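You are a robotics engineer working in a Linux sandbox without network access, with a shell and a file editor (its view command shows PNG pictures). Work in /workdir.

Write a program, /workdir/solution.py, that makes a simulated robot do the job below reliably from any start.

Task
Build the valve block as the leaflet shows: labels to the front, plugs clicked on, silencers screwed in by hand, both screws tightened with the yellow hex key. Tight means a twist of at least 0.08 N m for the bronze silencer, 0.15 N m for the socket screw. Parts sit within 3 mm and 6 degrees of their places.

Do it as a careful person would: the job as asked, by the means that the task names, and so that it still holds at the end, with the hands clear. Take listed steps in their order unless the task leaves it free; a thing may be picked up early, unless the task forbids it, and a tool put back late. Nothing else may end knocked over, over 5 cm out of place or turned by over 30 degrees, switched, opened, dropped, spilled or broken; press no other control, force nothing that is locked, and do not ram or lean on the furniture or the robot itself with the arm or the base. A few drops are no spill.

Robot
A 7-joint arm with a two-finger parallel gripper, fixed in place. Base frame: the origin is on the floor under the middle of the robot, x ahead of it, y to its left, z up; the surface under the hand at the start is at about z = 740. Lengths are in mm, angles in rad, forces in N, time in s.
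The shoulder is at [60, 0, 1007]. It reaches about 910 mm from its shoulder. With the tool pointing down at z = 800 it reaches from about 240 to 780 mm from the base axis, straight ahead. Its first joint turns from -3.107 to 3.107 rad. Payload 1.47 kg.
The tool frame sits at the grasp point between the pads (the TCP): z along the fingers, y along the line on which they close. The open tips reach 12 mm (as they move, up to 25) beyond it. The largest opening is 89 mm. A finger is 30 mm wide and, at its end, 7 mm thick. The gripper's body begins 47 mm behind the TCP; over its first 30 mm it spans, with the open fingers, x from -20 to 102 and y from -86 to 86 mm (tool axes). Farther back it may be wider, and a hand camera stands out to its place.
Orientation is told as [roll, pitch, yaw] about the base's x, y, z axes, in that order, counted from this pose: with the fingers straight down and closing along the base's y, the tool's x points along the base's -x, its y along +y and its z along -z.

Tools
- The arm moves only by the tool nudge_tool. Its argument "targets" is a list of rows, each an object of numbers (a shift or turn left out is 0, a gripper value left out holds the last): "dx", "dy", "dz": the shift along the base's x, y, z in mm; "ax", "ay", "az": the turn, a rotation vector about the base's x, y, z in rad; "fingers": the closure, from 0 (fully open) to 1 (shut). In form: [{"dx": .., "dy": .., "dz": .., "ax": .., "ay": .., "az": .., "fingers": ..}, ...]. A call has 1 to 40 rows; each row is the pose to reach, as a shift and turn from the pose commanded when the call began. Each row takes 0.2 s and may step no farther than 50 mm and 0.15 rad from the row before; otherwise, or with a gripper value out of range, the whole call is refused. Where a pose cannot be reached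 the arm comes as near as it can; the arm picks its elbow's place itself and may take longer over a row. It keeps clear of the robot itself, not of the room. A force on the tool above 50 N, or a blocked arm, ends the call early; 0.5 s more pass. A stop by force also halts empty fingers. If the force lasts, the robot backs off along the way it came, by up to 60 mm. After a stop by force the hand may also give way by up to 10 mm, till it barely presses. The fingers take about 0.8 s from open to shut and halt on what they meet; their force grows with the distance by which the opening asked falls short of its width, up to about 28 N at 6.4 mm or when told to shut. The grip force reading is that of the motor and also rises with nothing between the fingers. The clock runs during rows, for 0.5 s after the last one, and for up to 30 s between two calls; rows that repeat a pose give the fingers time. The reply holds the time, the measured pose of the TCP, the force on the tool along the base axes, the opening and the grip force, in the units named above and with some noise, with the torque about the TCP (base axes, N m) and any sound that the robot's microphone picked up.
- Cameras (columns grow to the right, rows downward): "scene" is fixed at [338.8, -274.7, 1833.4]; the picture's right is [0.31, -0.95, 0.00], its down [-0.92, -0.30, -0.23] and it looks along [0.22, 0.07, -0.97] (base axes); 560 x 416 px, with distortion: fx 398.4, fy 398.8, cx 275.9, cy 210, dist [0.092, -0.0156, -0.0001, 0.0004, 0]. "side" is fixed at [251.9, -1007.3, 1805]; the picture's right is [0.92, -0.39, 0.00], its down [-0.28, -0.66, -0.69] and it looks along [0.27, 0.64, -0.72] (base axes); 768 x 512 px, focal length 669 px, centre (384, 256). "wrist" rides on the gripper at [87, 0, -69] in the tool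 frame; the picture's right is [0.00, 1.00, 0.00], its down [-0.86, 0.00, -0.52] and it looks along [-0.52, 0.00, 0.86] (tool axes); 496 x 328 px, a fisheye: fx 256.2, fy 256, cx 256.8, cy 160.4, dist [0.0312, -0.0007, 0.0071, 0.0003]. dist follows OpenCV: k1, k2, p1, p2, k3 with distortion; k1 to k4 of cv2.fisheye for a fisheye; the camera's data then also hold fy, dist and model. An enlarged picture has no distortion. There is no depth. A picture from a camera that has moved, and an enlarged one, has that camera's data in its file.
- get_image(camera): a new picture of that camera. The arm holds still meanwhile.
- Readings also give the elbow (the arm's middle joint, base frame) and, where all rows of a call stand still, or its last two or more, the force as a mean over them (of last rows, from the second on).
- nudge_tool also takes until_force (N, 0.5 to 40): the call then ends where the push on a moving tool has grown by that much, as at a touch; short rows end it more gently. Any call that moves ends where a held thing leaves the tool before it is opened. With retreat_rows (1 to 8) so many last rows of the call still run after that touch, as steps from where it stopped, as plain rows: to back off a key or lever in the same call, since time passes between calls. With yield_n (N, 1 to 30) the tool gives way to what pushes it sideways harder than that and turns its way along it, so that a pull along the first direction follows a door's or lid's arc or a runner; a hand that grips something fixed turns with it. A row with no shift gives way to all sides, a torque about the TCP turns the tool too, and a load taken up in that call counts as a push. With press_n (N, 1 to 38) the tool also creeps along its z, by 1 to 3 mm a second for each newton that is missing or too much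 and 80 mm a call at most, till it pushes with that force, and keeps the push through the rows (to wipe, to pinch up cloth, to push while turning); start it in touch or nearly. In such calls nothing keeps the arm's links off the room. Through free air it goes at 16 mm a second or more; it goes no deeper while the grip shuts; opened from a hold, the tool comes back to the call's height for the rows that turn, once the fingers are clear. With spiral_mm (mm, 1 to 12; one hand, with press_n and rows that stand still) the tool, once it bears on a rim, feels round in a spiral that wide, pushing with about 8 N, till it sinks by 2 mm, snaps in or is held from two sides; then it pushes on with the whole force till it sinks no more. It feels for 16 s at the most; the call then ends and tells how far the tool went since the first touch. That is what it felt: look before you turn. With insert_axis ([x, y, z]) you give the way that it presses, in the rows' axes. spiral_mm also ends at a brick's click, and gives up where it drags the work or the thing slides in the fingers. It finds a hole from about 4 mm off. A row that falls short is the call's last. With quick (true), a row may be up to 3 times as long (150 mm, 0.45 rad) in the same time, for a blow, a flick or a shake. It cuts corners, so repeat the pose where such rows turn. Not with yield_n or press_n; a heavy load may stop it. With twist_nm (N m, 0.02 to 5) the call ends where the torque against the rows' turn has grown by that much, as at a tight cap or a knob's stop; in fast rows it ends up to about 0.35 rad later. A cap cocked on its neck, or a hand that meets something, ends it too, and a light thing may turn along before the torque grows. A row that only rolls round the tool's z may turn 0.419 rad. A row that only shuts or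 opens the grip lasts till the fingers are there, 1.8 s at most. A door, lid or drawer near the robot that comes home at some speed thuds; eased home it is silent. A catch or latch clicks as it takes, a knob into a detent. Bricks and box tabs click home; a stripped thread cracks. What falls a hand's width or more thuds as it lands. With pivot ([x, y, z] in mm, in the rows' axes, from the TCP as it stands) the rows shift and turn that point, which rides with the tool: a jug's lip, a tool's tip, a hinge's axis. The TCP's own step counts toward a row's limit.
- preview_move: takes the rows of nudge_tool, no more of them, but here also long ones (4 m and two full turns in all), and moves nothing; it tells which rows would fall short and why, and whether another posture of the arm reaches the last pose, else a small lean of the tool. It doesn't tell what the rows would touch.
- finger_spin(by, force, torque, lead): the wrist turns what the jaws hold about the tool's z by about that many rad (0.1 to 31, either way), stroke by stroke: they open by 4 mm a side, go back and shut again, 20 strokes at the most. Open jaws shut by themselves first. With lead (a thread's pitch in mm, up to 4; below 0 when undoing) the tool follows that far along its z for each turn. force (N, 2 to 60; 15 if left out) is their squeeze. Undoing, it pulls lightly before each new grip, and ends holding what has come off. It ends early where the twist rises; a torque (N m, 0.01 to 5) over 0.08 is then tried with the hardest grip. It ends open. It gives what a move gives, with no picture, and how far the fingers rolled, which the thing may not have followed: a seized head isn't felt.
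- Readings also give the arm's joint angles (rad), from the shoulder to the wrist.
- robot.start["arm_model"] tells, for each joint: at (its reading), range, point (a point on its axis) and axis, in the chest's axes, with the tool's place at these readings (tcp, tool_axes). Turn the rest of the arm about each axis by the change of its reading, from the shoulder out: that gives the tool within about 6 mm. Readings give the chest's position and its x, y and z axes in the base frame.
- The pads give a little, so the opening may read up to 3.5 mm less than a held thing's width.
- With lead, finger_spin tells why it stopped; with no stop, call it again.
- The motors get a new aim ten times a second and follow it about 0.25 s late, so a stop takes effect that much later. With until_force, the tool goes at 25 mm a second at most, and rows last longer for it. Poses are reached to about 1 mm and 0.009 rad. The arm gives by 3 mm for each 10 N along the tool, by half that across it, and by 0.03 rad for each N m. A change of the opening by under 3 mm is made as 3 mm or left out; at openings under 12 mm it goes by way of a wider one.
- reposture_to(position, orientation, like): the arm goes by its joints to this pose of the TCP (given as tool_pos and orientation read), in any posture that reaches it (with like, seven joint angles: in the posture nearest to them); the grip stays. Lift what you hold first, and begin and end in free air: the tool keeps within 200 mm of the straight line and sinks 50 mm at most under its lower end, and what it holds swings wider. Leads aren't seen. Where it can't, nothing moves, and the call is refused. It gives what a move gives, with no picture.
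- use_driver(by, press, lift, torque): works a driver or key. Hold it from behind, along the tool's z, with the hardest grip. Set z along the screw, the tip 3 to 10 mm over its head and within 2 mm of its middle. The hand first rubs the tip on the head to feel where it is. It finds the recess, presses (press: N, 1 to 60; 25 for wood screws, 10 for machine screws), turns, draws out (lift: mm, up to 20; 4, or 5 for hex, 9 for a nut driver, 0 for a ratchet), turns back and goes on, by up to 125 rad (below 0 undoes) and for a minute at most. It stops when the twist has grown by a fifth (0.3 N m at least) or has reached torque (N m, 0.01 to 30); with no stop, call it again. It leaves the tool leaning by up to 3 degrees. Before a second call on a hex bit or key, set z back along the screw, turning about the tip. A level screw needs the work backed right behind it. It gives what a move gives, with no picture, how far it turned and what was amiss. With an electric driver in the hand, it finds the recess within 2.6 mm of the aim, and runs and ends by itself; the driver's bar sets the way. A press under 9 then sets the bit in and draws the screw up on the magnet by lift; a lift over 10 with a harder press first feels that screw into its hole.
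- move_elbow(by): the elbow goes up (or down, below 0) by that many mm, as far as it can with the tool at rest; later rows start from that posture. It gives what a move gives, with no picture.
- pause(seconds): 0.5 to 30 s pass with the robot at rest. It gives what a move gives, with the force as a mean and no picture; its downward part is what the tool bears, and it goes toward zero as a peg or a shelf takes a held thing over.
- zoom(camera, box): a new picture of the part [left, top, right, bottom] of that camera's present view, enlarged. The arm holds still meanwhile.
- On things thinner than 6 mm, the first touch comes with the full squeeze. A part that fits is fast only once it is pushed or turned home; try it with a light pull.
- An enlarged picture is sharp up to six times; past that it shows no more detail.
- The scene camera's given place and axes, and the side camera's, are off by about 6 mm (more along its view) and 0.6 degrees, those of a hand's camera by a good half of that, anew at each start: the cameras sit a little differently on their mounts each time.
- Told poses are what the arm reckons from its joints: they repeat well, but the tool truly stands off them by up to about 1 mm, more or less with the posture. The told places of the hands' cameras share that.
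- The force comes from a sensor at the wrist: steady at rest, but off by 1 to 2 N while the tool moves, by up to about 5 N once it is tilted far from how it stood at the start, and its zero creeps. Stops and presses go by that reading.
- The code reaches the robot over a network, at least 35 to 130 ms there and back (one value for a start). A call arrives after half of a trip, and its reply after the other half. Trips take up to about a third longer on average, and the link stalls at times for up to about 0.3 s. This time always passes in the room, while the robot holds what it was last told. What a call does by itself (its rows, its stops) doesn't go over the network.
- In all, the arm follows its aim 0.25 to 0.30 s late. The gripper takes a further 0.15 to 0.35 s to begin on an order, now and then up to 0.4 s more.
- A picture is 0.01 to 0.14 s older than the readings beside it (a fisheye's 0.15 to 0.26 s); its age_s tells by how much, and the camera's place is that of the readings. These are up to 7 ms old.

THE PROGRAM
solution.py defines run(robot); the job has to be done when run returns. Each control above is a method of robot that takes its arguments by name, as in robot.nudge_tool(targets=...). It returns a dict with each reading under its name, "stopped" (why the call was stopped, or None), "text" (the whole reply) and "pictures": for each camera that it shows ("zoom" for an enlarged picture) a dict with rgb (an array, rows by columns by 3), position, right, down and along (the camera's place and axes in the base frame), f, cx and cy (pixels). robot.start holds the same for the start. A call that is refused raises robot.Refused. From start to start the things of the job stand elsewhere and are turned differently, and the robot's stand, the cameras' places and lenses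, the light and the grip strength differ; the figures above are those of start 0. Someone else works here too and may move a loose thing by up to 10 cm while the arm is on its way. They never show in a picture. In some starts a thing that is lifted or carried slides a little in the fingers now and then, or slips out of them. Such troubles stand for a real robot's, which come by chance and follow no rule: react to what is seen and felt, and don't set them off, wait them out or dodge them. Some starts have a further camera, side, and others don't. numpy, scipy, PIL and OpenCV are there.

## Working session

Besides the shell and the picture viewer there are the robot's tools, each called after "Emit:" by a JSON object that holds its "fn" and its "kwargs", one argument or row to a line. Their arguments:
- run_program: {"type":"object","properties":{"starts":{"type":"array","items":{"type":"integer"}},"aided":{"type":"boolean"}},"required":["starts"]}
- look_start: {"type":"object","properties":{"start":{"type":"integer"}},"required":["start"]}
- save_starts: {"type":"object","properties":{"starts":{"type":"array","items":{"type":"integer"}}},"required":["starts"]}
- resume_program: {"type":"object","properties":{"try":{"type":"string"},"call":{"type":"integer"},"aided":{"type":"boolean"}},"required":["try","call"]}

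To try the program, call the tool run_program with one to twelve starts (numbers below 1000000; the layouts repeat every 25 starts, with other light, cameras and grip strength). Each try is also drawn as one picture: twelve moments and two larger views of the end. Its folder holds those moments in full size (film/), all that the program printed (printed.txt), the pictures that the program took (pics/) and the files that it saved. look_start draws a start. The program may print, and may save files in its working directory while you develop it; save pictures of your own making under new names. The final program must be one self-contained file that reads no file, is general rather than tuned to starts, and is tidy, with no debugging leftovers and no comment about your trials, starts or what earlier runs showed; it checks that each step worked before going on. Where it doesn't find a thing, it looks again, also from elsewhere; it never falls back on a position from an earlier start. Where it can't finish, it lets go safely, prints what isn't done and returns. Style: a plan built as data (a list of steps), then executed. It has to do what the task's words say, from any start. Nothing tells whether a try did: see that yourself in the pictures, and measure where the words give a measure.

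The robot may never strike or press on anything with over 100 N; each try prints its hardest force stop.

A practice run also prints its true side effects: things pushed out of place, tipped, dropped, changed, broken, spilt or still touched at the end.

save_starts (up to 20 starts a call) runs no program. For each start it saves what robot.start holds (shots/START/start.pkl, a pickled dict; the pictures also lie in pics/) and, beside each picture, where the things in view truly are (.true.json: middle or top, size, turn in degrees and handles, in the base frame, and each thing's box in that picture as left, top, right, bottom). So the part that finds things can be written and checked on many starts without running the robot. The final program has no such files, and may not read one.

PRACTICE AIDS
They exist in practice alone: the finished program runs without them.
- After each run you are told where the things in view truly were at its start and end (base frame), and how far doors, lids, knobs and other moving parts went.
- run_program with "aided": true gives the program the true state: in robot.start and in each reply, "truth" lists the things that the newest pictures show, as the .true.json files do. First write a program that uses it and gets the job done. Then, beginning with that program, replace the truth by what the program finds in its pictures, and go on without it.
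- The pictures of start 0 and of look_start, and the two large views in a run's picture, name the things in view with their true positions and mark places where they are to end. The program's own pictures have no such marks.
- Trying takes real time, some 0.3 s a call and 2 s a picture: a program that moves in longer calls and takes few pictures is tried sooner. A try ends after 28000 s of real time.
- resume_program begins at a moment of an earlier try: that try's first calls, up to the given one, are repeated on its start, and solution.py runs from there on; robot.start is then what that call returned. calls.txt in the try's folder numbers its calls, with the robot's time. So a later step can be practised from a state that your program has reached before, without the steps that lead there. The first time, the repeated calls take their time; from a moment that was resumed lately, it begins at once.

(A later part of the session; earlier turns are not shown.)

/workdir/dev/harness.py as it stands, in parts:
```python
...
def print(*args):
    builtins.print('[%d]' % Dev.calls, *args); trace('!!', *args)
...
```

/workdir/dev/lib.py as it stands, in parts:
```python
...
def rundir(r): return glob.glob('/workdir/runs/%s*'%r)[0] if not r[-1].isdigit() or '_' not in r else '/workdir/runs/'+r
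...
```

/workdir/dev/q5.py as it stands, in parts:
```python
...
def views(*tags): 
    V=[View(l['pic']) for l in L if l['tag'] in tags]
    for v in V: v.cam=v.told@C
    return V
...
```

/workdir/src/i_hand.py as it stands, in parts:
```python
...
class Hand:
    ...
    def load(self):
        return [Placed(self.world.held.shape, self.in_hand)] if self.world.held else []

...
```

```bash
cd /workdir && grep -v "noticed\|calib " runs/022_start2/log.txt | sed 's/stopped in row [0-9]*: the //' | cut -c1-150 | sed -n '331,420p' | grep -v " wind "; for s in 1 6; do echo "=== $s"; grep -v "noticed\|calib \| wind " runs/022_start$s/log.txt | sed 's/stopped in row [0-9]*: the //' | cut -c1-130 | sed -n '/step 20/,$p' | head -60; done
```

```text
 786 1410.4 tap [0. 0. 0.] [-0.05 -0.36 -0.03] [-0.3  1.   1.1]
 878 1508.0 base screw [ 0.11 -0.11 -0.  ] P(a147 s1.00 p0.64 e0.90 m59)
=== 1
 558 1036.4 ==== step 20 tighten the left screw with the key cpu 165
 561 1041.1 examined hex key <[ 661.9 -310.   747.9] yaw -1.57 zz 1.00> P(a2896 s1.00 p0.95 e0.91 m463) [(0, 0)]
 561 1041.1 pick hex key <[ 662.1 -310.1  747.8] yaw -1.57 zz 1.00> 76 <[  0.    0.  104.7] yaw 1.57 zz -1.00> None
 564 1045.5 before closing P(a3165 s0.99 p0.95 e0.98 m528) 0.292
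 570 1053.4 base screw [ 0.26 -0.35  0.  ] P(a156 s1.00 p0.70 e0.93 m65)
 570 1053.4 held 0 [ 0.03 -0.14  0.12][ 0.003 -0.004  0.001] P(a1288 s0.39 p0.93 e0.87 m302) P(a1288 s0.39 p0.93 e0.87 m302)
 574 1058.8 rim -0.511 force on the tool changed by as much as was asked
 576 1059.8 base screw [ 0.27  0.17 -0.  ] P(a134 s1.00 p0.68 e0.93 m56)
 576 1059.8 held 0 [ 0.05  0.26 -0.  ][-0.001 -0.004 -0.006] P(a1774 s0.54 p0.96 e0.92 m381) P(a1774 s0.54 p0.96 e0.92 m381)
 581 1066.5 tap [0. 0. 0.] [-0.02  0.23 -0.2 ] [ 0.1 -0.4  0.3]
 586 1079.2 base screw [ 0.11  0.12 -0.  ] P(a122 s1.00 p0.59 e0.94 m63)
 586 1079.2 held 0 [-1.01  0.11 -0.01][-0.002  0.009 -0.004] P(a1786 s0.54 p0.96 e0.97 m412) P(a1786 s0.54 p0.96 e0.97 m412)
 589 1083.7 tap [0. 0. 0.] [ 0.4   0.95 -0.04] [0.4 0.6 0.5]
 594 1096.0 base screw [ 0.33 -0.1   0.  ] P(a120 s1.00 p0.59 e0.94 m62)
 594 1096.0 held 0 [-0.58 -0.08 -0.01][-0.001  0.006 -0.004] P(a1272 s0.39 p0.94 e0.95 m346) P(a1272 s0.39 p0.94 e0.95 m346)
 602 1106.5 tap [0. 0. 0.] [1.33 0.57 0.56] [ 0.1  0.2 -0.9]
 614 1123.5 base screw [ 0.16  0.01 -0.  ] P(a124 s1.00 p0.58 e0.93 m59)
 614 1123.5 held 0 [-2.57 -0.06 -0.01][-0.001  0.027 -0.002] P(a1300 s0.40 p0.94 e0.96 m354) P(a1300 s0.40 p0.94 e0.96 m354)
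 621 1132.7 tap [0. 0. 0.] [ 0.11 -0.53  4.66] [0.6 0.  3.4]
 629 1144.5 tap [1.6 0.  0. ] [-1.12  0.26  4.66] [ 0.6 -0.2  3.5]
 637 1156.2 tap [-1.6  0.   0. ] [2.31 0.11 4.46] [ 0.7 -0.2  3.4]
 645 1167.9 tap [0.8  1.39 0.  ] [ 0.01 -1.63  4.66] [-0.3  0.3  4.1]
 653 1179.6 tap [-0.8  -1.39  0.  ] [1.75 0.64 4.46] [0.6 0.2 3.3]
 661 1191.0 tap [-0.8   1.39  0.  ] [ 1.61 -0.95  4.56] [ 0.2 -0.2  4. ]
 669 1202.8 tap [ 0.8  -1.39  0.  ] [-0.59  1.51  4.66] [ 0.8 -0.7  3.1]
 677 1214.2 tap [2.4  1.38 0.  ] [-1.29 -2.03  4.66] [ 0.2 -0.2  3.5]
 686 1226.9 tap [-2.4  -1.38  0.  ] [3.55 0.86 2.76] [ 2.1 -0.4  0. ]
 694 1238.5 tap [0.   2.77 0.  ] [ 1.03 -3.23  4.56] [0.5 0.2 3.7]
 702 1250.1 tap [-0.   -2.77  0.  ] [0.19 1.37 4.76] [-0.3 -0.3  3.5]
 710 1261.8 tap [-2.4   1.38  0.  ] [ 3.01 -0.83  4.56] [0.1 0.5 3.6]
 718 1273.4 tap [ 2.4  -1.38  0.  ] [-1.81  0.3   4.76] [ 0.1 -0.5  3.4]
 726 1285.0 tap [3.2 0.  0. ] [-3.09 -0.55  4.76] [ 0.4 -0.4  3.5]
 732 1294.2 tap [-3.2  0.   0. ] [ 0.67  2.11 -0.24] [ 0.5 -0.3  0.7]
 760 1320.4 measured screw [ 0.78 -0.21 -0.  ] [-0.34 -0.1   0.39][0.001 0.001 0.002] P(a174 s1.00 p0.61 e0.86 m58)
 760 1320.4 ==== step 21 tighten the right screw with the key cpu 168
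 763 1324.6 base screw [-0.59 -0.04 -0.  ] P(a153 s1.00 p0.66 e0.90 m59)
 763 1324.6 held 0 [-0.14 -0.11  0.1 ][ 0.002 -0.     0.002] P(a1300 s0.40 p0.95 e0.93 m337) P(a1300 s0.40 p0.95 e0.93 m337)
 767 1329.7 rim 0.385 force on the tool changed by as much as was asked
 769 1330.7 base screw [-0.57 -0.11  0.  ] P(a139 s1.00 p0.66 e0.88 m51)
 769 1330.7 held 0 [ 0.09 -0.06 -0.01][0.003 0.004 0.005] P(a1361 s0.41 p0.92 e0.93 m336) P(a1361 s0.41 p0.92 e0.93 m336)
 776 1339.9 tap [0. 0. 0.] [ 0.24 -0.33  4.69] [ 0.3 -0.7  3.1]
 784 1351.5 tap [1.6 0.  0. ] [-0.3  -1.07  4.89] [ 0.6 -0.4  3.1]
 788 1358.4 tap [-1.6  0.   0. ] [-0.32  2.28  0.09] [0.4 0.3 0.4]
 815 1396.7 base screw [-1.16 -0.15  0.  ] P(a112 s1.00 p0.52 e0.93 m58)
 815 1396.7 held 0 [-1.1   0.15  0.  ][-0.002  0.01  -0.002] P(a1339 s0.41 p0.94 e0.97 m363) P(a1339 s0.41 p0.94 e0.97 m363)
 822 1405.8 tap [0. 0. 0.] [ 0.35 -1.48  4.65] [1.  0.2 3.2]
 830 1417.4 tap [1.6 0.  0. ] [-0.89 -1.    4.85] [-0.3  0.5  4.4]
 838 1429.1 tap [-1.6  0.   0. ] [ 1.21 -1.58  4.55] [ 1.3 -0.2  3.4]
 846 1441.0 tap [0.8  1.39 0.  ] [-0.87 -2.06  4.84] [-0.2 -0.1  4.4]
 854 1452.7 tap [-0.8  -1.39  0.  ] [0.78 0.36 4.74] [-0.5  0.1  4.2]
 862 1464.0 tap [-0.8   1.39  0.  ] [ 1.24 -2.96  4.95] [0.6 0.9 3.9]
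 870 1475.7 tap [ 0.8  -1.39  0.  ] [-0.76 -0.04  4.85] [ 0.7 -0.3  3.5]
 878 1487.5 tap [2.4  1.38 0.  ] [-2.96 -2.82  5.15] [-0.2  0.2  3.8]
 887 1500.1 tap [-2.4  -1.38  0.  ] [ 3.83 -0.3   3.15] [1.3 0.9 2.5]
 895 1511.7 tap [0.   2.77 0.  ] [-0.82 -4.19  4.85] [1.1 0.1 3.1]
 903 1523.4 tap [-0.   -2.77  0.  ] [0.08 0.46 4.64] [0.1 0.4 4.3]
 912 1536.3 tap [-2.4   1.38  0.  ] [ 2.81 -0.19  1.15] [1.1 2.3 1. ]
 936 1565.5 base screw [-1.34  0.46  0.  ] P(a114 s1.00 p0.52 e0.92 m53)
 936 1565.5 held 0 [-0.44 -0.04  0.01][-0.003  0.004 -0.003] P(a1342 s0.41 p0.94 e0.94 m348) P(a1342 s0.41 p0.94 e0.94 m348)
 943 1574.7 tap [0. 0. 0.] [-0.18 -0.15  4.74] [-0.2  0.2  4.5]
=== 6
 572 1092.7 ==== step 20 tighten the left screw with the key cpu 168
 575 1098.5 examined hex key <[ 614.1 -345.5  748. ] yaw -2.21 zz 1.00> P(a2859 s1.00 p0.95 e0.89 m449) [(0, 0)]
 575 1098.5 pick hex key <[ 614.  -345.4  747.9] yaw -2.21 zz 1.00> 76 <[  0.    0.  104.7] yaw 1.57 zz -1.00> None
 578 1103.0 before closing P(a3194 s1.00 p0.94 e0.81 m441) 0.542
 584 1111.8 base screw [ 0.08  0.52 -0.  ] P(a151 s1.00 p0.67 e0.93 m64)
 584 1111.8 held 0 [-0.52 -0.03  0.03][-0.001  0.008 -0.003] P(a1249 s0.38 p0.91 e0.89 m303) P(a1249 s0.38 p0.91 e0.89 m303)
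 588 1117.3 rim -0.375 force on the tool changed by as much as was asked
 590 1118.3 base screw [ 0.06  0.27 -0.  ] P(a132 s1.00 p0.65 e0.93 m54)
 590 1118.3 held 0 [ 0.96 -0.09  0.01][ 0.    -0.013  0.001] P(a1769 s0.54 p0.93 e0.95 m392) P(a1769 s0.54 p0.93 e0.95 m392)
 596 1126.8 tap [0. 0. 0.] [-0.24 -0.18  3.61] [-0.9 -0.6  4. ]
 603 1137.3 tap [1.6 0.  0. ] [-0.13 -0.46 -0.09] [0.3 0.4 0.8]
 608 1150.1 base screw [ 0.16  0.3  -0.  ] P(a122 s1.00 p0.55 e0.94 m62)
 608 1150.1 held 0 [-1.12  0.11  0.01][-0.003  0.01  -0.002] P(a1784 s0.54 p0.94 e0.95 m399) P(a1784 s0.54 p0.94 e0.95 m399)
 611 1154.7 tap [0. 0. 0.] [ 0.24  0.66 -0.15] [ 0.1 -0.1  0.9]
 616 1167.1 base screw [ 0.23  1.01 -0.  ] P(a117 s1.00 p0.54 e0.87 m51)
 616 1167.1 held 0 [ 0.29 -0.14  0.03][ 0.    -0.004  0.001] P(a1778 s0.54 p0.94 e0.95 m398) P(a1778 s0.54 p0.94 e0.95 m398)
 619 1171.8 tap [0. 0. 0.] [-0.2  -0.97 -0.09] [ 0.  -0.4  1.3]
 662 1220.4 base screw [ 0.28  0.85 -0.  ] P(a130 s1.00 p0.60 e0.91 m58)
 662 1220.4 held 0 [-0.42 -0.03  0.03][0.001 0.005 0.003] P(a1786 s0.54 p0.94 e0.95 m398) P(a1786 s0.54 p0.94 e0.95 m398)
 669 1230.2 tap [0. 0. 0.] [-0.38 -0.67 -0.51] [0.2 0.2 0.9]
 677 1237.6 measured screw [ 0.51  0.22 -0.  ] [-0.11  0.03 -0.07][-0. -0. -0.] P(a172 s1.00 p0.63 e0.93 m70)
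 677 1237.6 ==== step 21 tighten the right screw with the key cpu 171
 680 1241.9 base screw [-0.71  0.19 -0.  ] P(a151 s1.00 p0.67 e0.94 m65)
 680 1241.9 held 0 [-0.25 -0.04  0.15][0.001 0.002 0.002] P(a1250 s0.38 p0.92 e0.92 m324) P(a1250 s0.38 p0.92 e0.92 m324)
 684 1247.2 rim 0.924 force on the tool changed by as much as was asked
 686 1248.2 base screw [-0.85  0.04 -0.  ] P(a139 s1.00 p0.66 e0.94 m59)
 686 1248.2 held 0 [ 0.73 -0.    0.02][0.001 0.002 0.002] P(a1786 s0.54 p0.95 e0.90 m373) P(a1786 s0.54 p0.95 e0.90 m373)
 692 1256.4 tap [0. 0. 0.] [-0.43 -0.32  0.12] [-0.4  0.   0.8]
 697 1269.2 base screw [-0.97 -0.03  0.  ] P(a126 s1.00 p0.58 e0.91 m58)
 697 1269.2 held 0 [-0.36 -0.02  0.01][0.002 0.002 0.004] P(a1788 s0.55 p0.95 e0.95 m399) P(a1788 s0.55 p0.95 e0.95 m399)
 704 1279.5 tap [0. 0. 0.] [0.15 0.63 2.27] [-0.4 -0.2  2.9]
 714 1294.1 tap [1.6 0.  0. ] [-0.65  0.51  0.47] [ 0.6 -0.1  0.7]
 768 1350.5 base screw [-0.47  0.29 -0.  ] P(a135 s1.00 p0.59 e0.94 m62)
 768 1350.5 held 0 [-0.88 -0.1   0.01][0.001 0.01  0.004] P(a1803 s0.55 p0.95 e0.96 m405) P(a1803 s0.55 p0.95 e0.96 m405)
 775 1360.1 tap [0. 0. 0.] [ 0.13 -0.01 -0.43] [-0.5 -0.4  1.2]
 830 1415.0 measured screw [-1.19 -0.04  0.01] [0.08 0.28 0.56][-0.  0. -0.] P(a173 s1.00 p0.80 e0.93 m75)
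 830 1415.0 ==== step 22 put the key back cpu 172
 833 1418.5 base key holder [-0.29 -0.09 -0.  ] P(a5070 s1.00 p1.00 e0.95 m892)
 833 1418.5 held 4 [-1.88  0.24  5.46][ 0.   -0.02  0.  ] P(a881 s0.26 p0.36 e0.73 m90) P(a278 s0.08 p0.88 e0.99 m190)
 835 1422.5 rim 3.840 None
 836 1422.5 base key holder [-0.42 -0.08 -0.  ] P(a5045 s1.00 p1.00 e0.93 m870)
 836 1422.5 held 0 [-2.59  0.19 -0.38][-0.002  0.025 -0.002] P(a731 s0.22 p0.94 e0.86 m242) P(a731 s0.22 p0.94 e0.86 m242)
 839 1432.8 tap [0. 0. 0.] [-0.37 -0.32  4.56] [ 0.5 -0.7  1.5]
 841 1435.5 ==== step 23 check the finished block cpu 174
 844 1439.4 measured silencer [-0.18 -0.1   0.01] [ 0.07  0.15 -0.  ][ 0.001 -0.002 -0.   ] P(a519 s1.00 p0.88 e0.80 m200)
 844 1439.4 measured valve [-0.16 -0.12  0.01] [0.23 0.23 0.04][ 0.005 -0.004 -0.007] P(a403 s1.00 p0.84 e0.81 m196)
 844 1439.4 measured valve [-0.14 -0.12  0.01] [-1.24  0.27 -0.26][ 0.005 -0.005 -0.008] P(a85 s1.00 p0.49 e0.84 m141)
 844 1439.4 !! check the finished block: a valve is not on its seat
 846 1441.4 measured silencer [-0.19 -0.05  0.  ] [0.08 0.15 0.  ][ 0.001 -0.002 -0.001] P(a519 s1.00 p0.88 e0.83 m212)
 846 1441.4 measured valve [-0.16 -0.07  0.  ] [0.25 0.22 0.  ][ 0.006 -0.008 -0.006] P(a426 s1.00 p0.79 e0.84 m209)
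 846 1441.4 measured valve [-0.14 -0.07  0.  ] [-0.27  0.34 -0.14][ 0.004 -0.002 -0.004] P(a84 s1.00 p0.47 e0.83 m138)
 846 1441.4 !! check the finished block: a valve is not on its seat
 848 1443.4 measured silencer [-0.08 -0.17  0.  ] [ 0.05  0.12 -0.01][ 0.001 -0.001 -0.   ] P(a519 s1.00 p0.88 e0.82 m205)
 848 1443.4 measured valve [-0.06 -0.18  0.  ] [ 0.19  0.23 -0.01][ 0.006 -0.006 -0.009] P(a398 s1.00 p0.85 e0.82 m205)
 848 1443.4 measured valve [-0.04 -0.18  0.01] [-1.46  0.26 -0.28][ 0.006 -0.005 -0.008] P(a85 s1.00 p0.51 e0.83 m138)
 848 1443.4 !! check the finished block: a valve is not on its seat
 850 1445.3 measured silencer [-0.1  -0.06  0.01] [ 0.08  0.16 -0.  ][ 0.001 -0.002 -0.001] P(a519 s1.00 p0.88 e0.82 m208)
 850 1445.3 measured valve [-0.07 -0.07  0.01] [0.23 0.24 0.01][ 0.006 -0.007 -0.008] P(a418 s1.00 p0.81 e0.82 m201)
 850 1445.3 measured valve [-0.05 -0.08  0.01] [-1.45  0.27 -0.27][ 0.006 -0.004 -0.007] P(a84 s1.00 p0.50 e0.82 m134)
 850 1445.3 !! check the finished block: a valve is not on its seat
```

```bash
cd /workdir && cat dev/v.py dev/lib.py && python3 dev/v.py 022_start1 1 3 586 594 614 769 815 936
```

```text
"""v.py RUN k cols call[p] ..."""
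exec(open('/workdir/dev/lib.py').read())
out([shown(sys.argv[1],int(c.rstrip('p')),float(sys.argv[2]),c.endswith('p')) for c in sys.argv[4:]],cols=int(sys.argv[3]))
import pickle,sys,glob,time
def trace(*a): pass
exec(''.join(open(f).read() for f in sorted(glob.glob('/workdir/src/*.py'))))
np.set_printoptions(suppress=True,linewidth=160)
def eye_of(s):
    S=pickle.load(open(f'/workdir/shots/{s}/start.pkl','rb'))
    return Eye(S['pictures']['wrist'],pose(S['tool_pos'],Rotation.from_euler('xyz',S['orientation']).as_matrix()@HAND_DOWN))
EYE=eye_of(0); EYE.mount=twist(np.array([86.1404,-3.2006,-65.0843,-0.4224,-0.4336,1.5315])); EYE.cast=np.array([1.01,1,1.17],np.float32)
def load(n): return pickle.load(open(glob.glob('/workdir/runs/%03d_*/log.pkl'%n)[0],'rb'))
def loads(n,s): return pickle.load(open('/workdir/runs/%03d_start%d/log.pkl'%(n,s),'rb'))
def V_(l,eye=None): return View(l['pic'],pose(l['p'],l['R']),l['opening'],eye or EYE)
def overlay(v,items,k=1,gain=1,screens=()):
    im=cv2.resize(np.clip(v.rgb*float(gain),0,255).astype(np.uint8),None,fx=k,fy=k,interpolation=cv2.INTER_CUBIC)
    for (shape,frame),c in zip(items,itertools.cycle([(0,255,0),(255,0,255),(0,255,255)])):
        p=v.edges(shape,frame,screens)[0]
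        for u in v.pixels(p): cv2.circle(im,tuple(int(t) for t in np.round((u+.5)*k-.5)),1 if k>1 else 0,c,-1)
    return im
PCOL=np.array([(0,0,0),(120,120,120),(255,255,255),(0,0,0),(0,80,255),(0,0,130),(255,0,0),(255,130,0),(255,255,0),(160,160,0),(120,60,20)],np.uint8)
def paintmap(v):
    P=v.paints*np.array([.01,.5,1,1,1,.9,1,1,1,.8,.7])[:,None,None]; im=PCOL[P.argmax(0)]; im[P.max(0)<=0]=(0,255,0); im[np.abs(P).max(0)==0]=(0,70,0); return im
def out(ims,name='/workdir/view/a.png',cols=None,size=None):
    if size: ims=[cv2.resize(i,(size,size),interpolation=cv2.INTER_AREA) for i in ims]
    h=max(i.shape[0] for i in ims); w=max(i.shape[1] for i in ims); ims=[np.pad(i,((0,h-i.shape[0]),(0,w-i.shape[1]),(0,0))) for i in ims]
    cols=cols or len(ims); ims=list(ims)+[np.zeros_like(ims[0])]*(-len(ims)%cols)
    cv2.imwrite(name,np.vstack([np.hstack(ims[i:i+cols]) for i in range(0,len(ims),cols)])[...,::-1])
def survey(s):
    L=loads(19,s); e=eye_of(s); c=np.median(np.vstack([l['pic']['rgb'].reshape(-1,3) for l in L[:4]]),0); e.cast=(c/c[1]).astype(np.float32)
    return L,[V_(l,e) for l in L]
K={k.name:k for k in KINDS}
def rundir(r): return glob.glob('/workdir/runs/%s*'%r)[0] if not r[-1].isdigit() or '_' not in r else '/workdir/runs/'+r
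def recs(r): return {d['call']:d for d in pickle.load(open(rundir(r)+'/views.pkl','rb'))}
def getview(r,call):
    """view, world, held Placed at a call of a run"""
    d=recs(r)[call]; e=eye_of(0); e.mount,e.cast=d['mount'],d['cast']
    fs=sorted(glob.glob(rundir(r)+'/pics/*_zoom.png')); idx=sorted(recs(r)).index(call); f=fs[len(fs)-len(recs(r))+idx]
    v=View(dict(rgb=cv2.imread(f)[...,::-1].copy(),f=d['f'],cx=d['cx'],cy=d['cy']),d['tool'],d['opening'],e)
    W=World()
    for n,p,fx in d['things']:
        t=Thing(K[n],p); t.fixed=fx; W.things.append(t)
    held=d['held'] and Thing(K[d['held'][0]],d['tool']@d['held'][1])
    return v,W,held
def shown(r,call,k=1.5,plain=False):
    v,W,held=getview(r,call); T=W.things+([held] if held else [])
    g=min(2.5,150/np.percentile(v.rgb,70)); im=cv2.resize(np.clip(v.rgb*float(g),0,255).astype(np.uint8),None,fx=k,fy=k,interpolation=cv2.INTER_CUBIC)
    for t in [] if plain else T:
        p=v.edges(t.shape,t.pose,[o for o in T if o is not t])[0]
        for u in v.pixels(p): cv2.circle(im,tuple(int(x) for x in np.round((u+.5)*k-.5)),1 if k>1.2 else 0,(255,0,255) if t is held else (0,255,0),-1)
    cv2.putText(im,str(call),(3,14),0,0.5,(255,255,0),1); return im
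```

View /workdir/view/a.png

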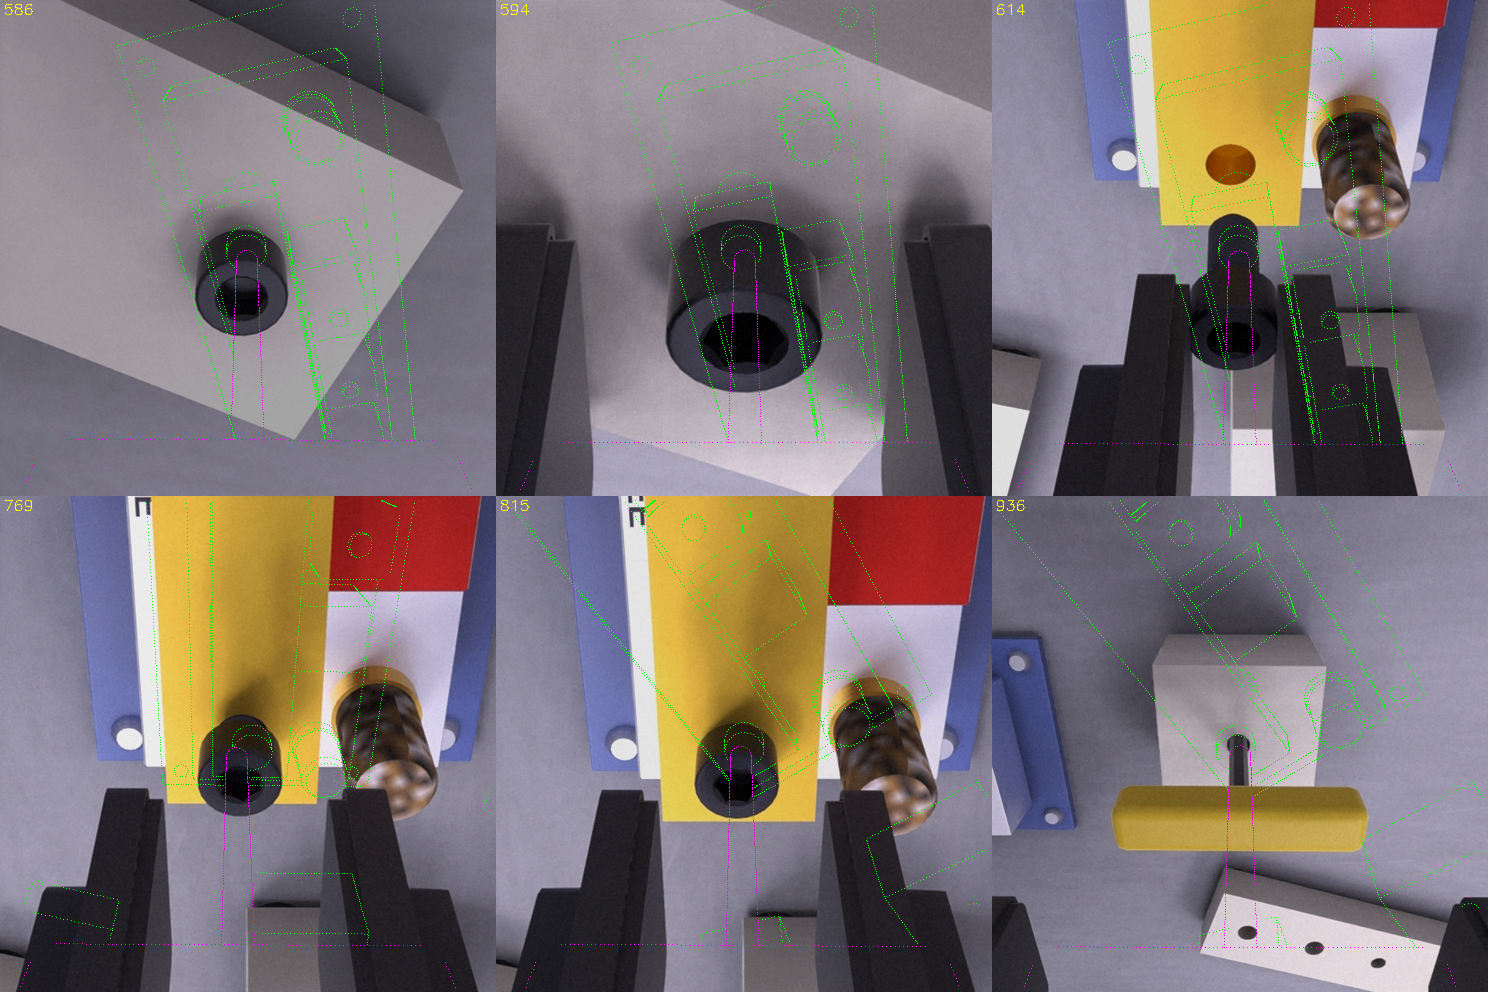

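```bash
cd /workdir && ls runs/022_start1/pics/*.png | wc -l; ls runs/022_start1/pics/ | head -8; ls runs/022_start1/pics/ | tail -4; python3 -c "
import pickle
v=pickle.load(open('runs/022_start1/views.pkl','rb')); print(len(v), [d['call'] for d in v][-20:])"; tail -5 runs/022_start1/log.txt | cut -c1-200; tail -3 runs/022_start1/calls.txt; cat runs/022_start1/printed.txt | tail -20; ls -la runs/022_start1 | head -20
```

```text
117
000_scene.json
000_scene.png
000_side.json
000_side.png
000_wrist.json
000_wrist.png
003_zoom.json
003_zoom.png
873_zoom.json
873_zoom.png
996_zoom.json
996_zoom.png
114 [576, 586, 594, 614, 760, 763, 769, 815, 936, 995, 998, 1002, 1018, 1020, 1022, 1024, 1026, 1028, 1030, 1032]
1032 1681.6 measured silencer [ 0.34 -0.24  0.01] [0.08 0.07 0.01][ 0.003  0.    -0.   ] P(a526 s1.00 p0.89 e0.85 m222)
1032 1681.6 measured valve [ 0.36 -0.23  0.  ] [-0.03 -0.1   0.14][ 0.007 -0.003 -0.006] P(a420 s1.00 p0.81 e0.86 m221)
1032 1681.6 measured valve [ 0.37 -0.21  0.  ] [-0.43  0.16 -0.17][ 0.008 -0.    -0.008] P(a100 s1.00 p0.45 e0.87 m153)
1032 1681.6 !! check the finished block: a valve is not on its seat
1033 1685.2 !! Not done from step 23 check the finished block
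1031 1681.6 s nudge_tool
1032 1681.7 s zoom
1033 1685.2 s nudge_tool
[292] put a plug on valve 1: the fingers did not find the plug as it was seen
[375] put a plug on valve 3: the plug is not where it was
[1018] check the finished block: a valve is not on its seat
[1020] check the finished block: a valve is not on its seat
[1022] check the finished block: a valve is not on its seat
[1024] check the finished block: a valve is not on its seat
[1026] check the finished block: a valve is not on its seat
[1028] check the finished block: a valve is not on its seat
[1030] check the finished block: a valve is not on its seat
[1032] check the finished block: a valve is not on its seat
[1033] Not done from step 23 check the finished block
total 13224
drwxr-xr-x  4 agent agent    4096 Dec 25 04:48 .
drwxr-xr-x 36 agent agent    4096 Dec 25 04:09 ..
-rw-r--r--  1 agent agent   23536 Jan  1  1970 calls.txt
drwxr-xr-x  2 agent agent    4096 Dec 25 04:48 film
-rw-r--r--  1 agent agent 1386336 Jan  1  1970 film.png
-rw-r--r--  1 agent agent   36499 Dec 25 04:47 log.txt
drwxr-xr-x  2 agent agent   12288 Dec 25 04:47 pics
-rw-r--r--  1 agent agent     670 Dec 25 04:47 printed.txt
-rw-r--r--  1 agent agent   98062 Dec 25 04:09 solution.py
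-rw-r--r--  1 agent agent  489463 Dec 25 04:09 state00.pkl
-rw-r--r--  1 agent agent  492947 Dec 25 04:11 state01.pkl
-rw-r--r--  1 agent agent  493113 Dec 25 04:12 state02.pkl
-rw-r--r--  1 agent agent  493113 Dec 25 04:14 state03.pkl
-rw-r--r--  1 agent agent  493120 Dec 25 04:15 state04.pkl
-rw-r--r--  1 agent agent  493120 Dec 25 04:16 state05.pkl
-rw-r--r--  1 agent agent  493127 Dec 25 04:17 state06.pkl
-rw-r--r--  1 agent agent  493134 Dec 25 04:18 state07.pkl
-rw-r--r--  1 agent agent  493141 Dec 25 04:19 state08.pkl
-rw-r--r--  1 agent agent  493149 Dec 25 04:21 state09.pkl
```

```bash
cd /workdir && python3 - <<'E'
s=open('dev/lib.py').read()
s=s.replace("fs=sorted(glob.glob(rundir(r)+'/pics/*_zoom.png')); idx","fs=sorted(glob.glob(rundir(r)+'/pics/*_zoom.png'),key=lambda f:int(f.split('/')[-1].split('_')[0])); idx")
open('dev/lib.py','w').write(s)
E
python3 dev/v.py 022_start1 1 3 586 594 614 769 815 936
```

```text
(no output)
```

View /workdir/view/a.png

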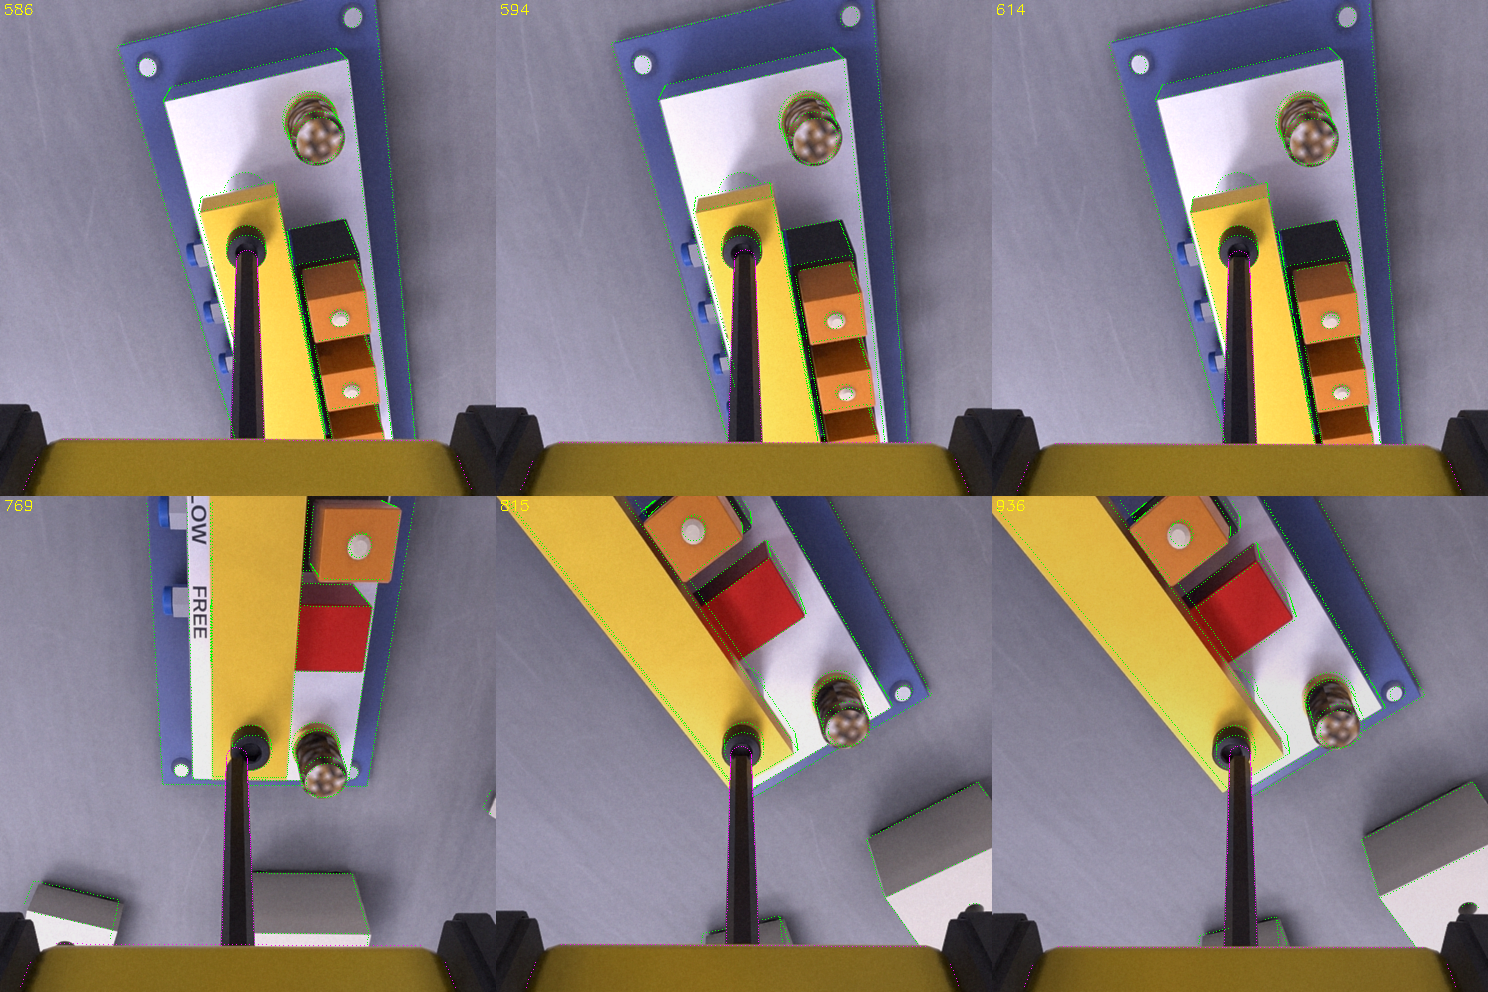

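```bash
cd /workdir && cat runs/022_start6/printed.txt | head -3; grep -v "noticed\|calib \| wind \| base \| held \| rim " runs/022_start6/log.txt | sed 's/stopped in row [0-9]*: the //' | cut -c1-190 | sed -n '/step 9/,/step 15/p' | head -60
```

```text
[399] put a plug on valve 3: no grip on the plug would serve
[844] check the finished block: a valve is not on its seat
[846] check the finished block: a valve is not on its seat
 269  519.0 ==== step 9 put a plug on valve 1 cpu 87
 272  523.4 examined plug <[470.1   4.3 740.1] yaw -1.78 zz 1.00> P(a573 s1.00 p0.98 e0.78 m130) [(2, 0), (70, 35), (74, 24), (75, 35), (77, 25), (79, 17), (91, 33)]
 272  523.4 pick plug <[470.1   4.3 740.1] yaw 1.37 zz 1.00> 20 <[ 0.  0. 31.] yaw 3.14 zz -1.00> None
 275  528.8 before closing P(a619 s1.00 p0.97 e0.80 m139) 0.797
 289  546.6 tap [0. 0. 0.] [0.17 0.24 1.18] [-0.7 -0.1  0.8]
 290  551.6 >> heard: snap
 290  551.6 home -0.128 ['heard: snap']
 293  554.6 measured plug [ 0.2  -0.12  0.  ] [0.55 0.35 0.06][ 0.002 -0.001 -0.009] P(a590 s1.00 p0.99 e0.79 m135)
 293  554.6 ==== step 10 see that plug 1 has clicked on cpu 91
 293  554.6 ==== step 11 put a plug on valve 2 cpu 91
 296  560.7 examined plug <[558.1 135.7 748.9] yaw 2.39 zz -0.00> P(a592 s1.00 p0.97 e0.81 m134) [(0, 0), (48, 32), (85, 44)]
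 296  560.7 pick plug <[558.1 135.7 748.9] yaw -0.74 zz -0.00> 20 <[22.2  0.  29.5] yaw 3.14 zz -0.57> <[580. 120. 740.] yaw 1.57 zz 1.00>
 299  567.8 before closing P(a497 s1.00 p0.91 e0.92 m154) 0.531
 312  588.3 examined plug <[580.5 120.  740.1] yaw 1.59 zz 1.00> P(a573 s1.00 p0.98 e0.79 m133) [(1, 0), (59, 35), (71, 17), (74, 35), (91, 25)]
 312  588.3 pick plug <[580.5 119.9 740.1] yaw -1.55 zz 1.00> 20 <[ 0.  0. 31.] yaw -0.00 zz -1.00> None
 315  594.6 before closing P(a618 s1.00 p0.98 e0.79 m136) 0.614
 329  617.1 tap [0. 0. 0.] [0.06 0.09 1.2 ] [-0.3 -0.5  1.1]
 330  621.6 >> heard: snap
 330  621.6 home 0.102 ['heard: snap']
 333  623.8 measured plug [0.19 0.13 0.01] [0.51 0.19 0.22][ 0.002  0.004 -0.001] P(a588 s1.00 p0.99 e0.72 m113)
 333  623.8 ==== step 12 see that plug 2 has clicked on cpu 108
 333  623.8 ==== step 13 put a plug on valve 3 cpu 108
 336  629.4 examined plug <[509.   88.  748.9] yaw -0.99 zz -0.00> P(a625 s1.00 p1.00 e0.74 m133) [(24, 31), (26, 31), (78, 24), (85, 20)]
 336  629.4 pick plug <[508.9  88.2 748.9] yaw 1.55 zz 0.00> 20 <[-18.1   0.   14. ] yaw 0.00 zz 0.00> <[504.6 131.1 748.9] yaw -1.96 zz 0.00>
 339  637.5 before closing P(a643 s1.00 p0.98 e0.83 m162) 0.297
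 350  657.3 examined plug <[505.7 131.2 748.9] yaw -1.85 zz 0.00> P(a625 s1.00 p0.98 e0.87 m171) [(41, 32), (45, 31), (100, 33), (115, 20)]
 350  657.3 pick plug <[505.6 131.2 748.9] yaw -1.85 zz 0.00> 20 <[-18.1   0.   14. ] yaw 0.00 zz 0.00> <[488.9 124.6 748.9] yaw -0.39 zz 0.00>
 353  663.6 before closing P(a643 s1.00 p0.82 e0.87 m154) 0.623
 364  680.1 examined plug <[488.  125.2 749. ] yaw 2.47 zz -0.00> P(a625 s1.00 p1.00 e0.77 m141) [(38, 32), (78, 20), (108, 24)]
 364  680.1 pick plug <[487.9 125.2 749. ] yaw 2.48 zz -0.00> 20 <[-18.1   0.   14. ] yaw 0.00 zz 0.00> <[488.  120.  748.9] yaw 0.00 zz 0.00>
 367  687.9 before closing P(a643 s1.00 p0.98 e0.85 m167) 0.722
 378  705.9 examined plug <[487.  120.3 748.9] yaw 2.75 zz -0.00> P(a593 s1.00 p0.98 e0.80 m132) [(0, 0), (52, 32), (74, 44)]
 378  705.9 pick plug <[486.9 120.3 748.9] yaw -0.46 zz -0.00> 20 <[22.2  0.  29.5] yaw 3.14 zz -0.57> <[500. 120. 740.] yaw 1.57 zz 1.00>
 381  712.5 before closing P(a497 s1.00 p0.97 e0.91 m155) 0.678
 394  732.4 examined plug <[500.5 119.7 740.1] yaw 1.59 zz 1.00> P(a574 s1.00 p0.98 e0.81 m137) [(0, 0), (57, 35), (78, 35), (82, 25), (90, 17)]
 394  732.4 pick plug <[500.5 119.7 740.1] yaw 1.59 zz 1.00> 20 <[ 0.  0. 31.] yaw 3.14 zz -1.00> None
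 397  738.7 before closing P(a619 s1.00 p0.98 e0.83 m146) 0.758
 399  742.2 !! put a plug on valve 3: no grip on the plug would serve
 412  763.3 tap [0. 0. 0.] [-0.25  0.31  1.4 ] [-0.3 -0.3  1.1]
 413  767.8 >> heard: snap
 413  767.8 home 0.300 ['heard: snap']
 416  770.2 measured plug [ 0.03  0.66 -0.01] [0.68 0.13 0.11][0.002 0.003 0.003] P(a589 s1.00 p0.99 e0.78 m131)
 416  770.2 ==== step 14 see that plug 3 has clicked on cpu 142
 416  770.2 ==== step 15 lay the clamp bar on its posts cpu 142
```

```bash
cd /workdir && grep -v "calib " runs/022_start9/log.txt | cut -c1-190 | head -60; grep -v "calib \| wind \| base \| held \| rim " runs/022_start1/log.txt | cut -c1-190 | sed -n '/step 9/,/step 15/p' | head -50
```

```text
   0    0.0 ==== step 0 find the parts cpu 0
  14   17.0 noticed leaflet <[808.4  70.8 741.1] yaw -1.72 zz 0.87> P(a110799 s1.00 p0.89 e0.91 m9759)
  14   17.0 noticed manifold <[638.6 -30.6 774.2] yaw -1.57 zz 1.00> P(a22538 s1.00 p0.98 e0.94 m4287)
  14   17.0 noticed key holder <[ 726.4 -221.7  790.8] yaw 2.86 zz 1.00> P(a5917 s1.00 p0.96 e0.94 m1058)
  14   17.0 noticed hex key <[374.2 286.3 744. ] yaw 0.72 zz 0.05> P(a2325 s0.96 p0.87 e0.52 m185)
  26   35.5 calibrated 0.323 <[640.  -30.2 776. ] yaw -1.57 zz 1.00> <[ 86.2  -2.9 -71.6] yaw 1.57 zz 0.86>
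  26   35.5 noticed parts holder <[ 572.3 -308.8  766. ] yaw 2.19 zz 1.00> P(a9158 s1.00 p0.93 e0.98 m1475)
  26   35.5 noticed key holder <[ 724.4 -221.3  792. ] yaw -1.85 zz 1.00> P(a5915 s1.00 p0.96 e0.94 m1063)
  26   35.5 noticed hex key <[ 724.8 -222.2  748. ] yaw 1.30 zz 1.00> P(a2000 s1.00 p0.95 e1.00 m445)
  26   35.5 noticed silencer <[ 535.9 -257.7  766.1] yaw -2.47 zz 1.00> P(a560 s1.00 p0.89 e0.82 m211)
  26   35.5 noticed silencer <[ 560.6 -292.6  766. ] yaw 0.50 zz 1.00> P(a401 s1.00 p0.84 e0.84 m206)
  26   35.5 noticed clamp bar <[481.3 246.7 740. ] yaw 0.71 zz 1.00> P(a5203 s1.00 p1.00 e1.00 m1256)
  26   35.5 noticed valve <[694.3 270.  740. ] yaw -1.95 zz 1.00> P(a2073 s1.00 p0.93 e0.98 m682)
  26   35.5 noticed valve <[756.  339.7 740. ] yaw -1.30 zz 1.00> P(a2122 s1.00 p0.89 e0.92 m657)
  26   35.5 noticed valve <[722.6 169.1 740. ] yaw -1.58 zz 1.00> P(a1372 s1.00 p0.87 e0.93 m612)
  26   35.5 noticed blanking block <[669.7 367.9 740. ] yaw -0.16 zz 1.00> P(a1624 s1.00 p0.88 e0.86 m408)
  26   35.5 noticed plug <[632.9 228.1 740.1] yaw 2.16 zz 1.00> P(a683 s1.00 p0.95 e0.97 m205)
  26   35.5 noticed plug <[500.4  81.7 740.1] yaw 1.14 zz 1.00> P(a600 s1.00 p0.95 e0.91 m174)
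  26   35.5 noticed plug <[590.8 283.4 748.9] yaw 2.68 zz 0.00> P(a611 s1.00 p0.97 e0.64 m106)
  26   35.5 noticed screw <[ 584.3 -326.8  765.9] yaw 0.71 zz 1.00> P(a143 s1.00 p0.88 e0.99 m83)
  26   35.5 noticed screw <[ 608.2 -361.1  765.8] yaw -2.97 zz 1.00> P(a150 s1.00 p0.81 e0.99 m82)
  26   35.5 ==== step 1 start the left silencer in its port cpu 45
  29   68.8 examined silencer <[ 536.4 -257.8  766.2] yaw -2.68 zz 1.00> P(a534 s1.00 p0.88 e0.94 m273) [(0, 0)]
  32   72.8 examined silencer <[ 536.6 -258.1  766.2] yaw -1.81 zz 1.00> P(a538 s1.00 p0.90 e0.95 m278) [(0, 0)]
  32   72.8 pick silencer <[ 536.6 -258.1  766.2] yaw 0.15 zz 1.00> 18 <[ 0.  0. 41.] yaw 1.57 zz -1.00> None
  35   77.6 before closing P(a603 s1.00 p0.84 e0.93 m259) 0.405
  38   81.4 >> stopped in row 1: the held thing left the tool
  38   81.4 !! start the left silencer in its port: the silencer slipped out of the fingers
  41   83.9 noticed silencer <[ 461.2 -292.5  749.8] yaw 1.83 zz -0.04> P(a680 s1.00 p0.88 e0.77 m203)
  43   87.2 examined silencer <[ 559.7 -292.   766. ] yaw -2.75 zz 1.00> P(a535 s1.00 p0.88 e0.95 m279) [(5, 0)]
  43   87.2 pick silencer <[ 559.7 -292.   766. ] yaw -0.55 zz 1.00> 18 <[ 0.  0. 41.] yaw 1.57 zz -1.00> None
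  46   91.7 before closing P(a602 s1.00 p0.74 e0.95 m253) 0.449
  52   98.5 base manifold [ 0.25 -0.46  0.03] P(a8646 s0.50 p1.00 e0.92 m826)
  52   98.5 held 1 [ 0.58 -0.28 -4.85][-0.     0.092 -0.   ] P(a577 s0.97 p0.58 e0.73 m109) P(a610 s0.99 p0.58 e0.88 m206)
  55  108.8 rim -1.719 stopped in row 7: the force on the tool changed by as much as was asked
  57  109.7 base manifold [-0.08  0.01 -0.03] P(a8859 s0.47 p1.00 e0.94 m829)
  57  109.7 held 1 [-0.47 -0.16 -0.  ][ 0.001 -0.085 -0.   ] P(a604 s0.98 p0.57 e0.72 m119) P(a588 s0.98 p0.58 e0.90 m205)
  60  115.2 tap [0. 0. 0.] [-0.39 -0.18  3.87] [-0.5  0.   0.2]
  60  115.2 home 3.845 []
  62  122.5 wind 3.000 -0.010 [0.9 0.6 0.4] None
  65  125.2 measured silencer [ 0.54 -0.94  0.02] [-0.29 -0.04  0.11][-0.001  0.002 -0.001] P(a548 s1.00 p0.87 e0.96 m280)
  65  125.2 ==== step 2 screw the left silencer tight by hand cpu 59
  68  131.4 measured silencer [-0.14 -0.2   0.  ] [ 0.02 -0.13  3.28][ 0.001 -0.     0.001] P(a561 s1.00 p0.85 e0.95 m273)
  71  143.0 wind 3.665 -0.009 [-1.   2.3 -0.1] None
  76  159.4 wind 3.665 0.019 [ 1.6  3.2 -0.2] None
  81  176.2 wind 3.665 -0.010 [ 0.9 -0.1 -0.2] None
  86  194.0 wind 3.665 -0.000 [ 0.7 -0.1 -2.3] None
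  91  204.3 wind 0.910 -0.079 [0.  0.6 0. ] stopped in row 11: the torque grew by the amount asked
  92  205.3 wind 0.945 0.081 [-0.4  2.  -0.1] None
  93  206.3 wind 0.980 0.071 [-0.3  1.4  0. ] None
  94  207.3 wind 1.015 0.081 [-0.3  0.4 -0.1] None
  95  208.2 wind 1.050 0.101 [-0.6  2.2  0. ] None
  96  209.2 wind 1.085 0.101 [-0.3  1.2 -0.1] None
  97  210.2 wind 1.120 0.101 [-0.2  0.3  0. ] None
  98  211.2 wind 1.155 0.111 [-0.1 -0.1  0. ] None
  99  212.2 wind 1.190 0.131 [ 0.2 -0.1 -0.1] None
 100  213.2 wind 1.225 0.111 [ 0.   0.  -0.2] None
 101  214.2 wind 1.260 0.121 [ 0.1 -0.1 -0.1] None
 102  215.1 wind 1.295 0.121 [ 0.   0.1 -0.1] None
 103  216.1 wind 1.330 0.161 [-0.1 -0.1  0. ] None
 281  511.3 ==== step 9 put a plug on valve 1 cpu 94
 285  517.8 examined plug <[539.4  38.2 740.1] yaw 0.98 zz 1.00> P(a581 s1.00 p0.97 e0.83 m142) [(30, 35), (69, 35), (69, 35), (109, 38)]
 287  523.7 examined plug <[538.8  37.9 740.1] yaw -2.15 zz 1.00> P(a578 s1.00 p0.95 e0.77 m123) [(0, 0), (99, 24), (150, 18), (228, 35), (244, 35)]
 287  523.7 pick plug <[539.2  38.7 740. ] yaw 0.98 zz 1.00> 20 <[ 0.  0. 31.] yaw -0.00 zz -1.00> None
 290  530.4 before closing P(a617 s1.00 p0.05 e0.14 m-154) 8.956
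 292  533.7 !! put a plug on valve 1: the fingers did not find the plug as it was seen
 294  539.6 examined plug <[598.4 198.  748.9] yaw -0.22 zz -0.00> P(a590 s1.00 p0.98 e0.81 m135) [(0, 0), (58, 32)]
 294  539.6 pick plug <[598.5 198.  749. ] yaw 2.96 zz -0.00> 20 <[22.2  0.  29.5] yaw 3.14 zz -0.57> <[580. 200. 740.] yaw -1.18 zz 1.00>
 297  546.6 before closing P(a489 s1.00 p0.94 e0.93 m158) 1.246
 300  550.9 REFUSED reposture_to it found no way there; nothing moved
 312  568.1 examined plug <[580.1 200.3 740.1] yaw 1.96 zz 1.00> P(a577 s1.00 p0.97 e0.78 m128) [(0, 0), (50, 35), (58, 35), (59, 37), (61, 25), (69, 17)]
 312  568.1 pick plug <[580.1 200.3 740.1] yaw 1.96 zz 1.00> 20 <[ 0.  0. 31.] yaw -0.00 zz -1.00> None
 315  574.6 before closing P(a623 s1.00 p0.96 e0.86 m155) 0.482
 327  597.2 tap [0. 0. 0.] [ 0.51 -0.08  1.5 ] [-0.4  0.2  0.6]
 328  601.9 >> heard: snap
 328  601.9 home 0.197 ['heard: snap']
 331  604.6 measured plug [0.33 0.16 0.01] [0.19 0.54 0.19][ 0.    -0.    -0.013] P(a585 s1.00 p0.99 e0.82 m141)
 331  604.6 ==== step 10 see that plug 1 has clicked on cpu 118
 331  604.6 ==== step 11 put a plug on valve 2 cpu 118
 334  610.9 examined plug <[722.  284.8 740.1] yaw 2.04 zz 1.00> P(a520 s1.00 p0.98 e0.84 m140) [(2, 0), (74, 18)]
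 336  615.4 examined plug <[721.8 284.4 740. ] yaw -1.10 zz 1.00> P(a541 s1.00 p0.96 e0.78 m124) [(4, 0), (168, 35), (187, 34), (192, 24)]
 336  615.4 pick plug <[722.  284.6 740.1] yaw 2.02 zz 1.00> 18 <[ 0.   1.5 30.9] yaw -1.57 zz -1.00> <[620. 280. 740.] yaw 1.96 zz 1.00>
 339  622.2 before closing P(a581 s1.00 p0.98 e0.87 m155) 0.383
 351  638.8 examined plug <[620.8 279.8 740.1] yaw -1.16 zz 1.00> P(a578 s1.00 p0.98 e0.79 m132) [(0, 0), (60, 35), (73, 35), (81, 37), (82, 25), (87, 17)]
 351  638.8 pick plug <[620.8 279.8 740.1] yaw 1.98 zz 1.00> 20 <[ 0.  0. 31.] yaw 3.14 zz -1.00> None
 354  644.3 before closing P(a623 s1.00 p0.97 e0.81 m141) 0.740
 368  664.7 tap [0. 0. 0.] [0.02 0.21 1.31] [-0.3  0.   0.4]
 369  669.5 >> heard: snap
 369  669.5 home -0.089 ['heard: snap']
 372  672.0 measured plug [ 0.93 -1.    0.02] [-0.95  0.28  0.54][ 0.002  0.006 -0.001] P(a584 s1.00 p0.99 e0.78 m130)
 372  672.0 ==== step 12 see that plug 2 has clicked on cpu 134
 372  672.0 ==== step 13 put a plug on valve 3 cpu 134
 375  676.0 !! put a plug on valve 3: the plug is not where it was
 378  683.4 noticed plug <[478.6 -30.7 740.1] yaw -2.21 zz 1.00> P(a695 s1.00 p0.95 e0.96 m187)
 381  687.2 examined plug <[477.1 -30.8 740.1] yaw -2.22 zz 1.00> P(a579 s1.00 p0.95 e0.78 m125) [(0, 0), (29, 24), (47, 35), (71, 20), (76, 35)]
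 381  687.2 pick plug <[477.5 -30.2 740.1] yaw -2.22 zz 1.00> 20 <[ 0.  0. 31.] yaw 3.14 zz -1.00> None
 384  693.9 before closing P(a624 s1.00 p0.79 e0.83 m125) 0.746
 399  718.1 tap [0. 0. 0.] [ 0.13 -0.84  6.42] [-0.3  0.3  0.5]
 402  721.9 tap [0.9 0.  0. ] [-0.07  0.26  5.42] [ 0.   0.  -0.1]
 406  726.5 tap [-0.9  0.   0. ] [ 0.03 -1.04  7.02] [0.2 0.  0.6]
 409  731.1 tap [0.45 0.78 0.  ] [-0.77  0.66  1.32] [ 0.1 -0.2  0.8]
 410  736.1 >> heard: snap
 410  736.1 home 0.025 ['heard: snap']
 413  738.7 measured plug [0.47 0.22 0.02] [0.39 0.34 0.27][ 0.001  0.005 -0.006] P(a599 s1.00 p0.99 e0.80 m138)
 413  738.7 ==== step 14 see that plug 3 has clicked on cpu 146
 413  738.7 ==== step 15 lay the clamp bar on its posts cpu 146
```

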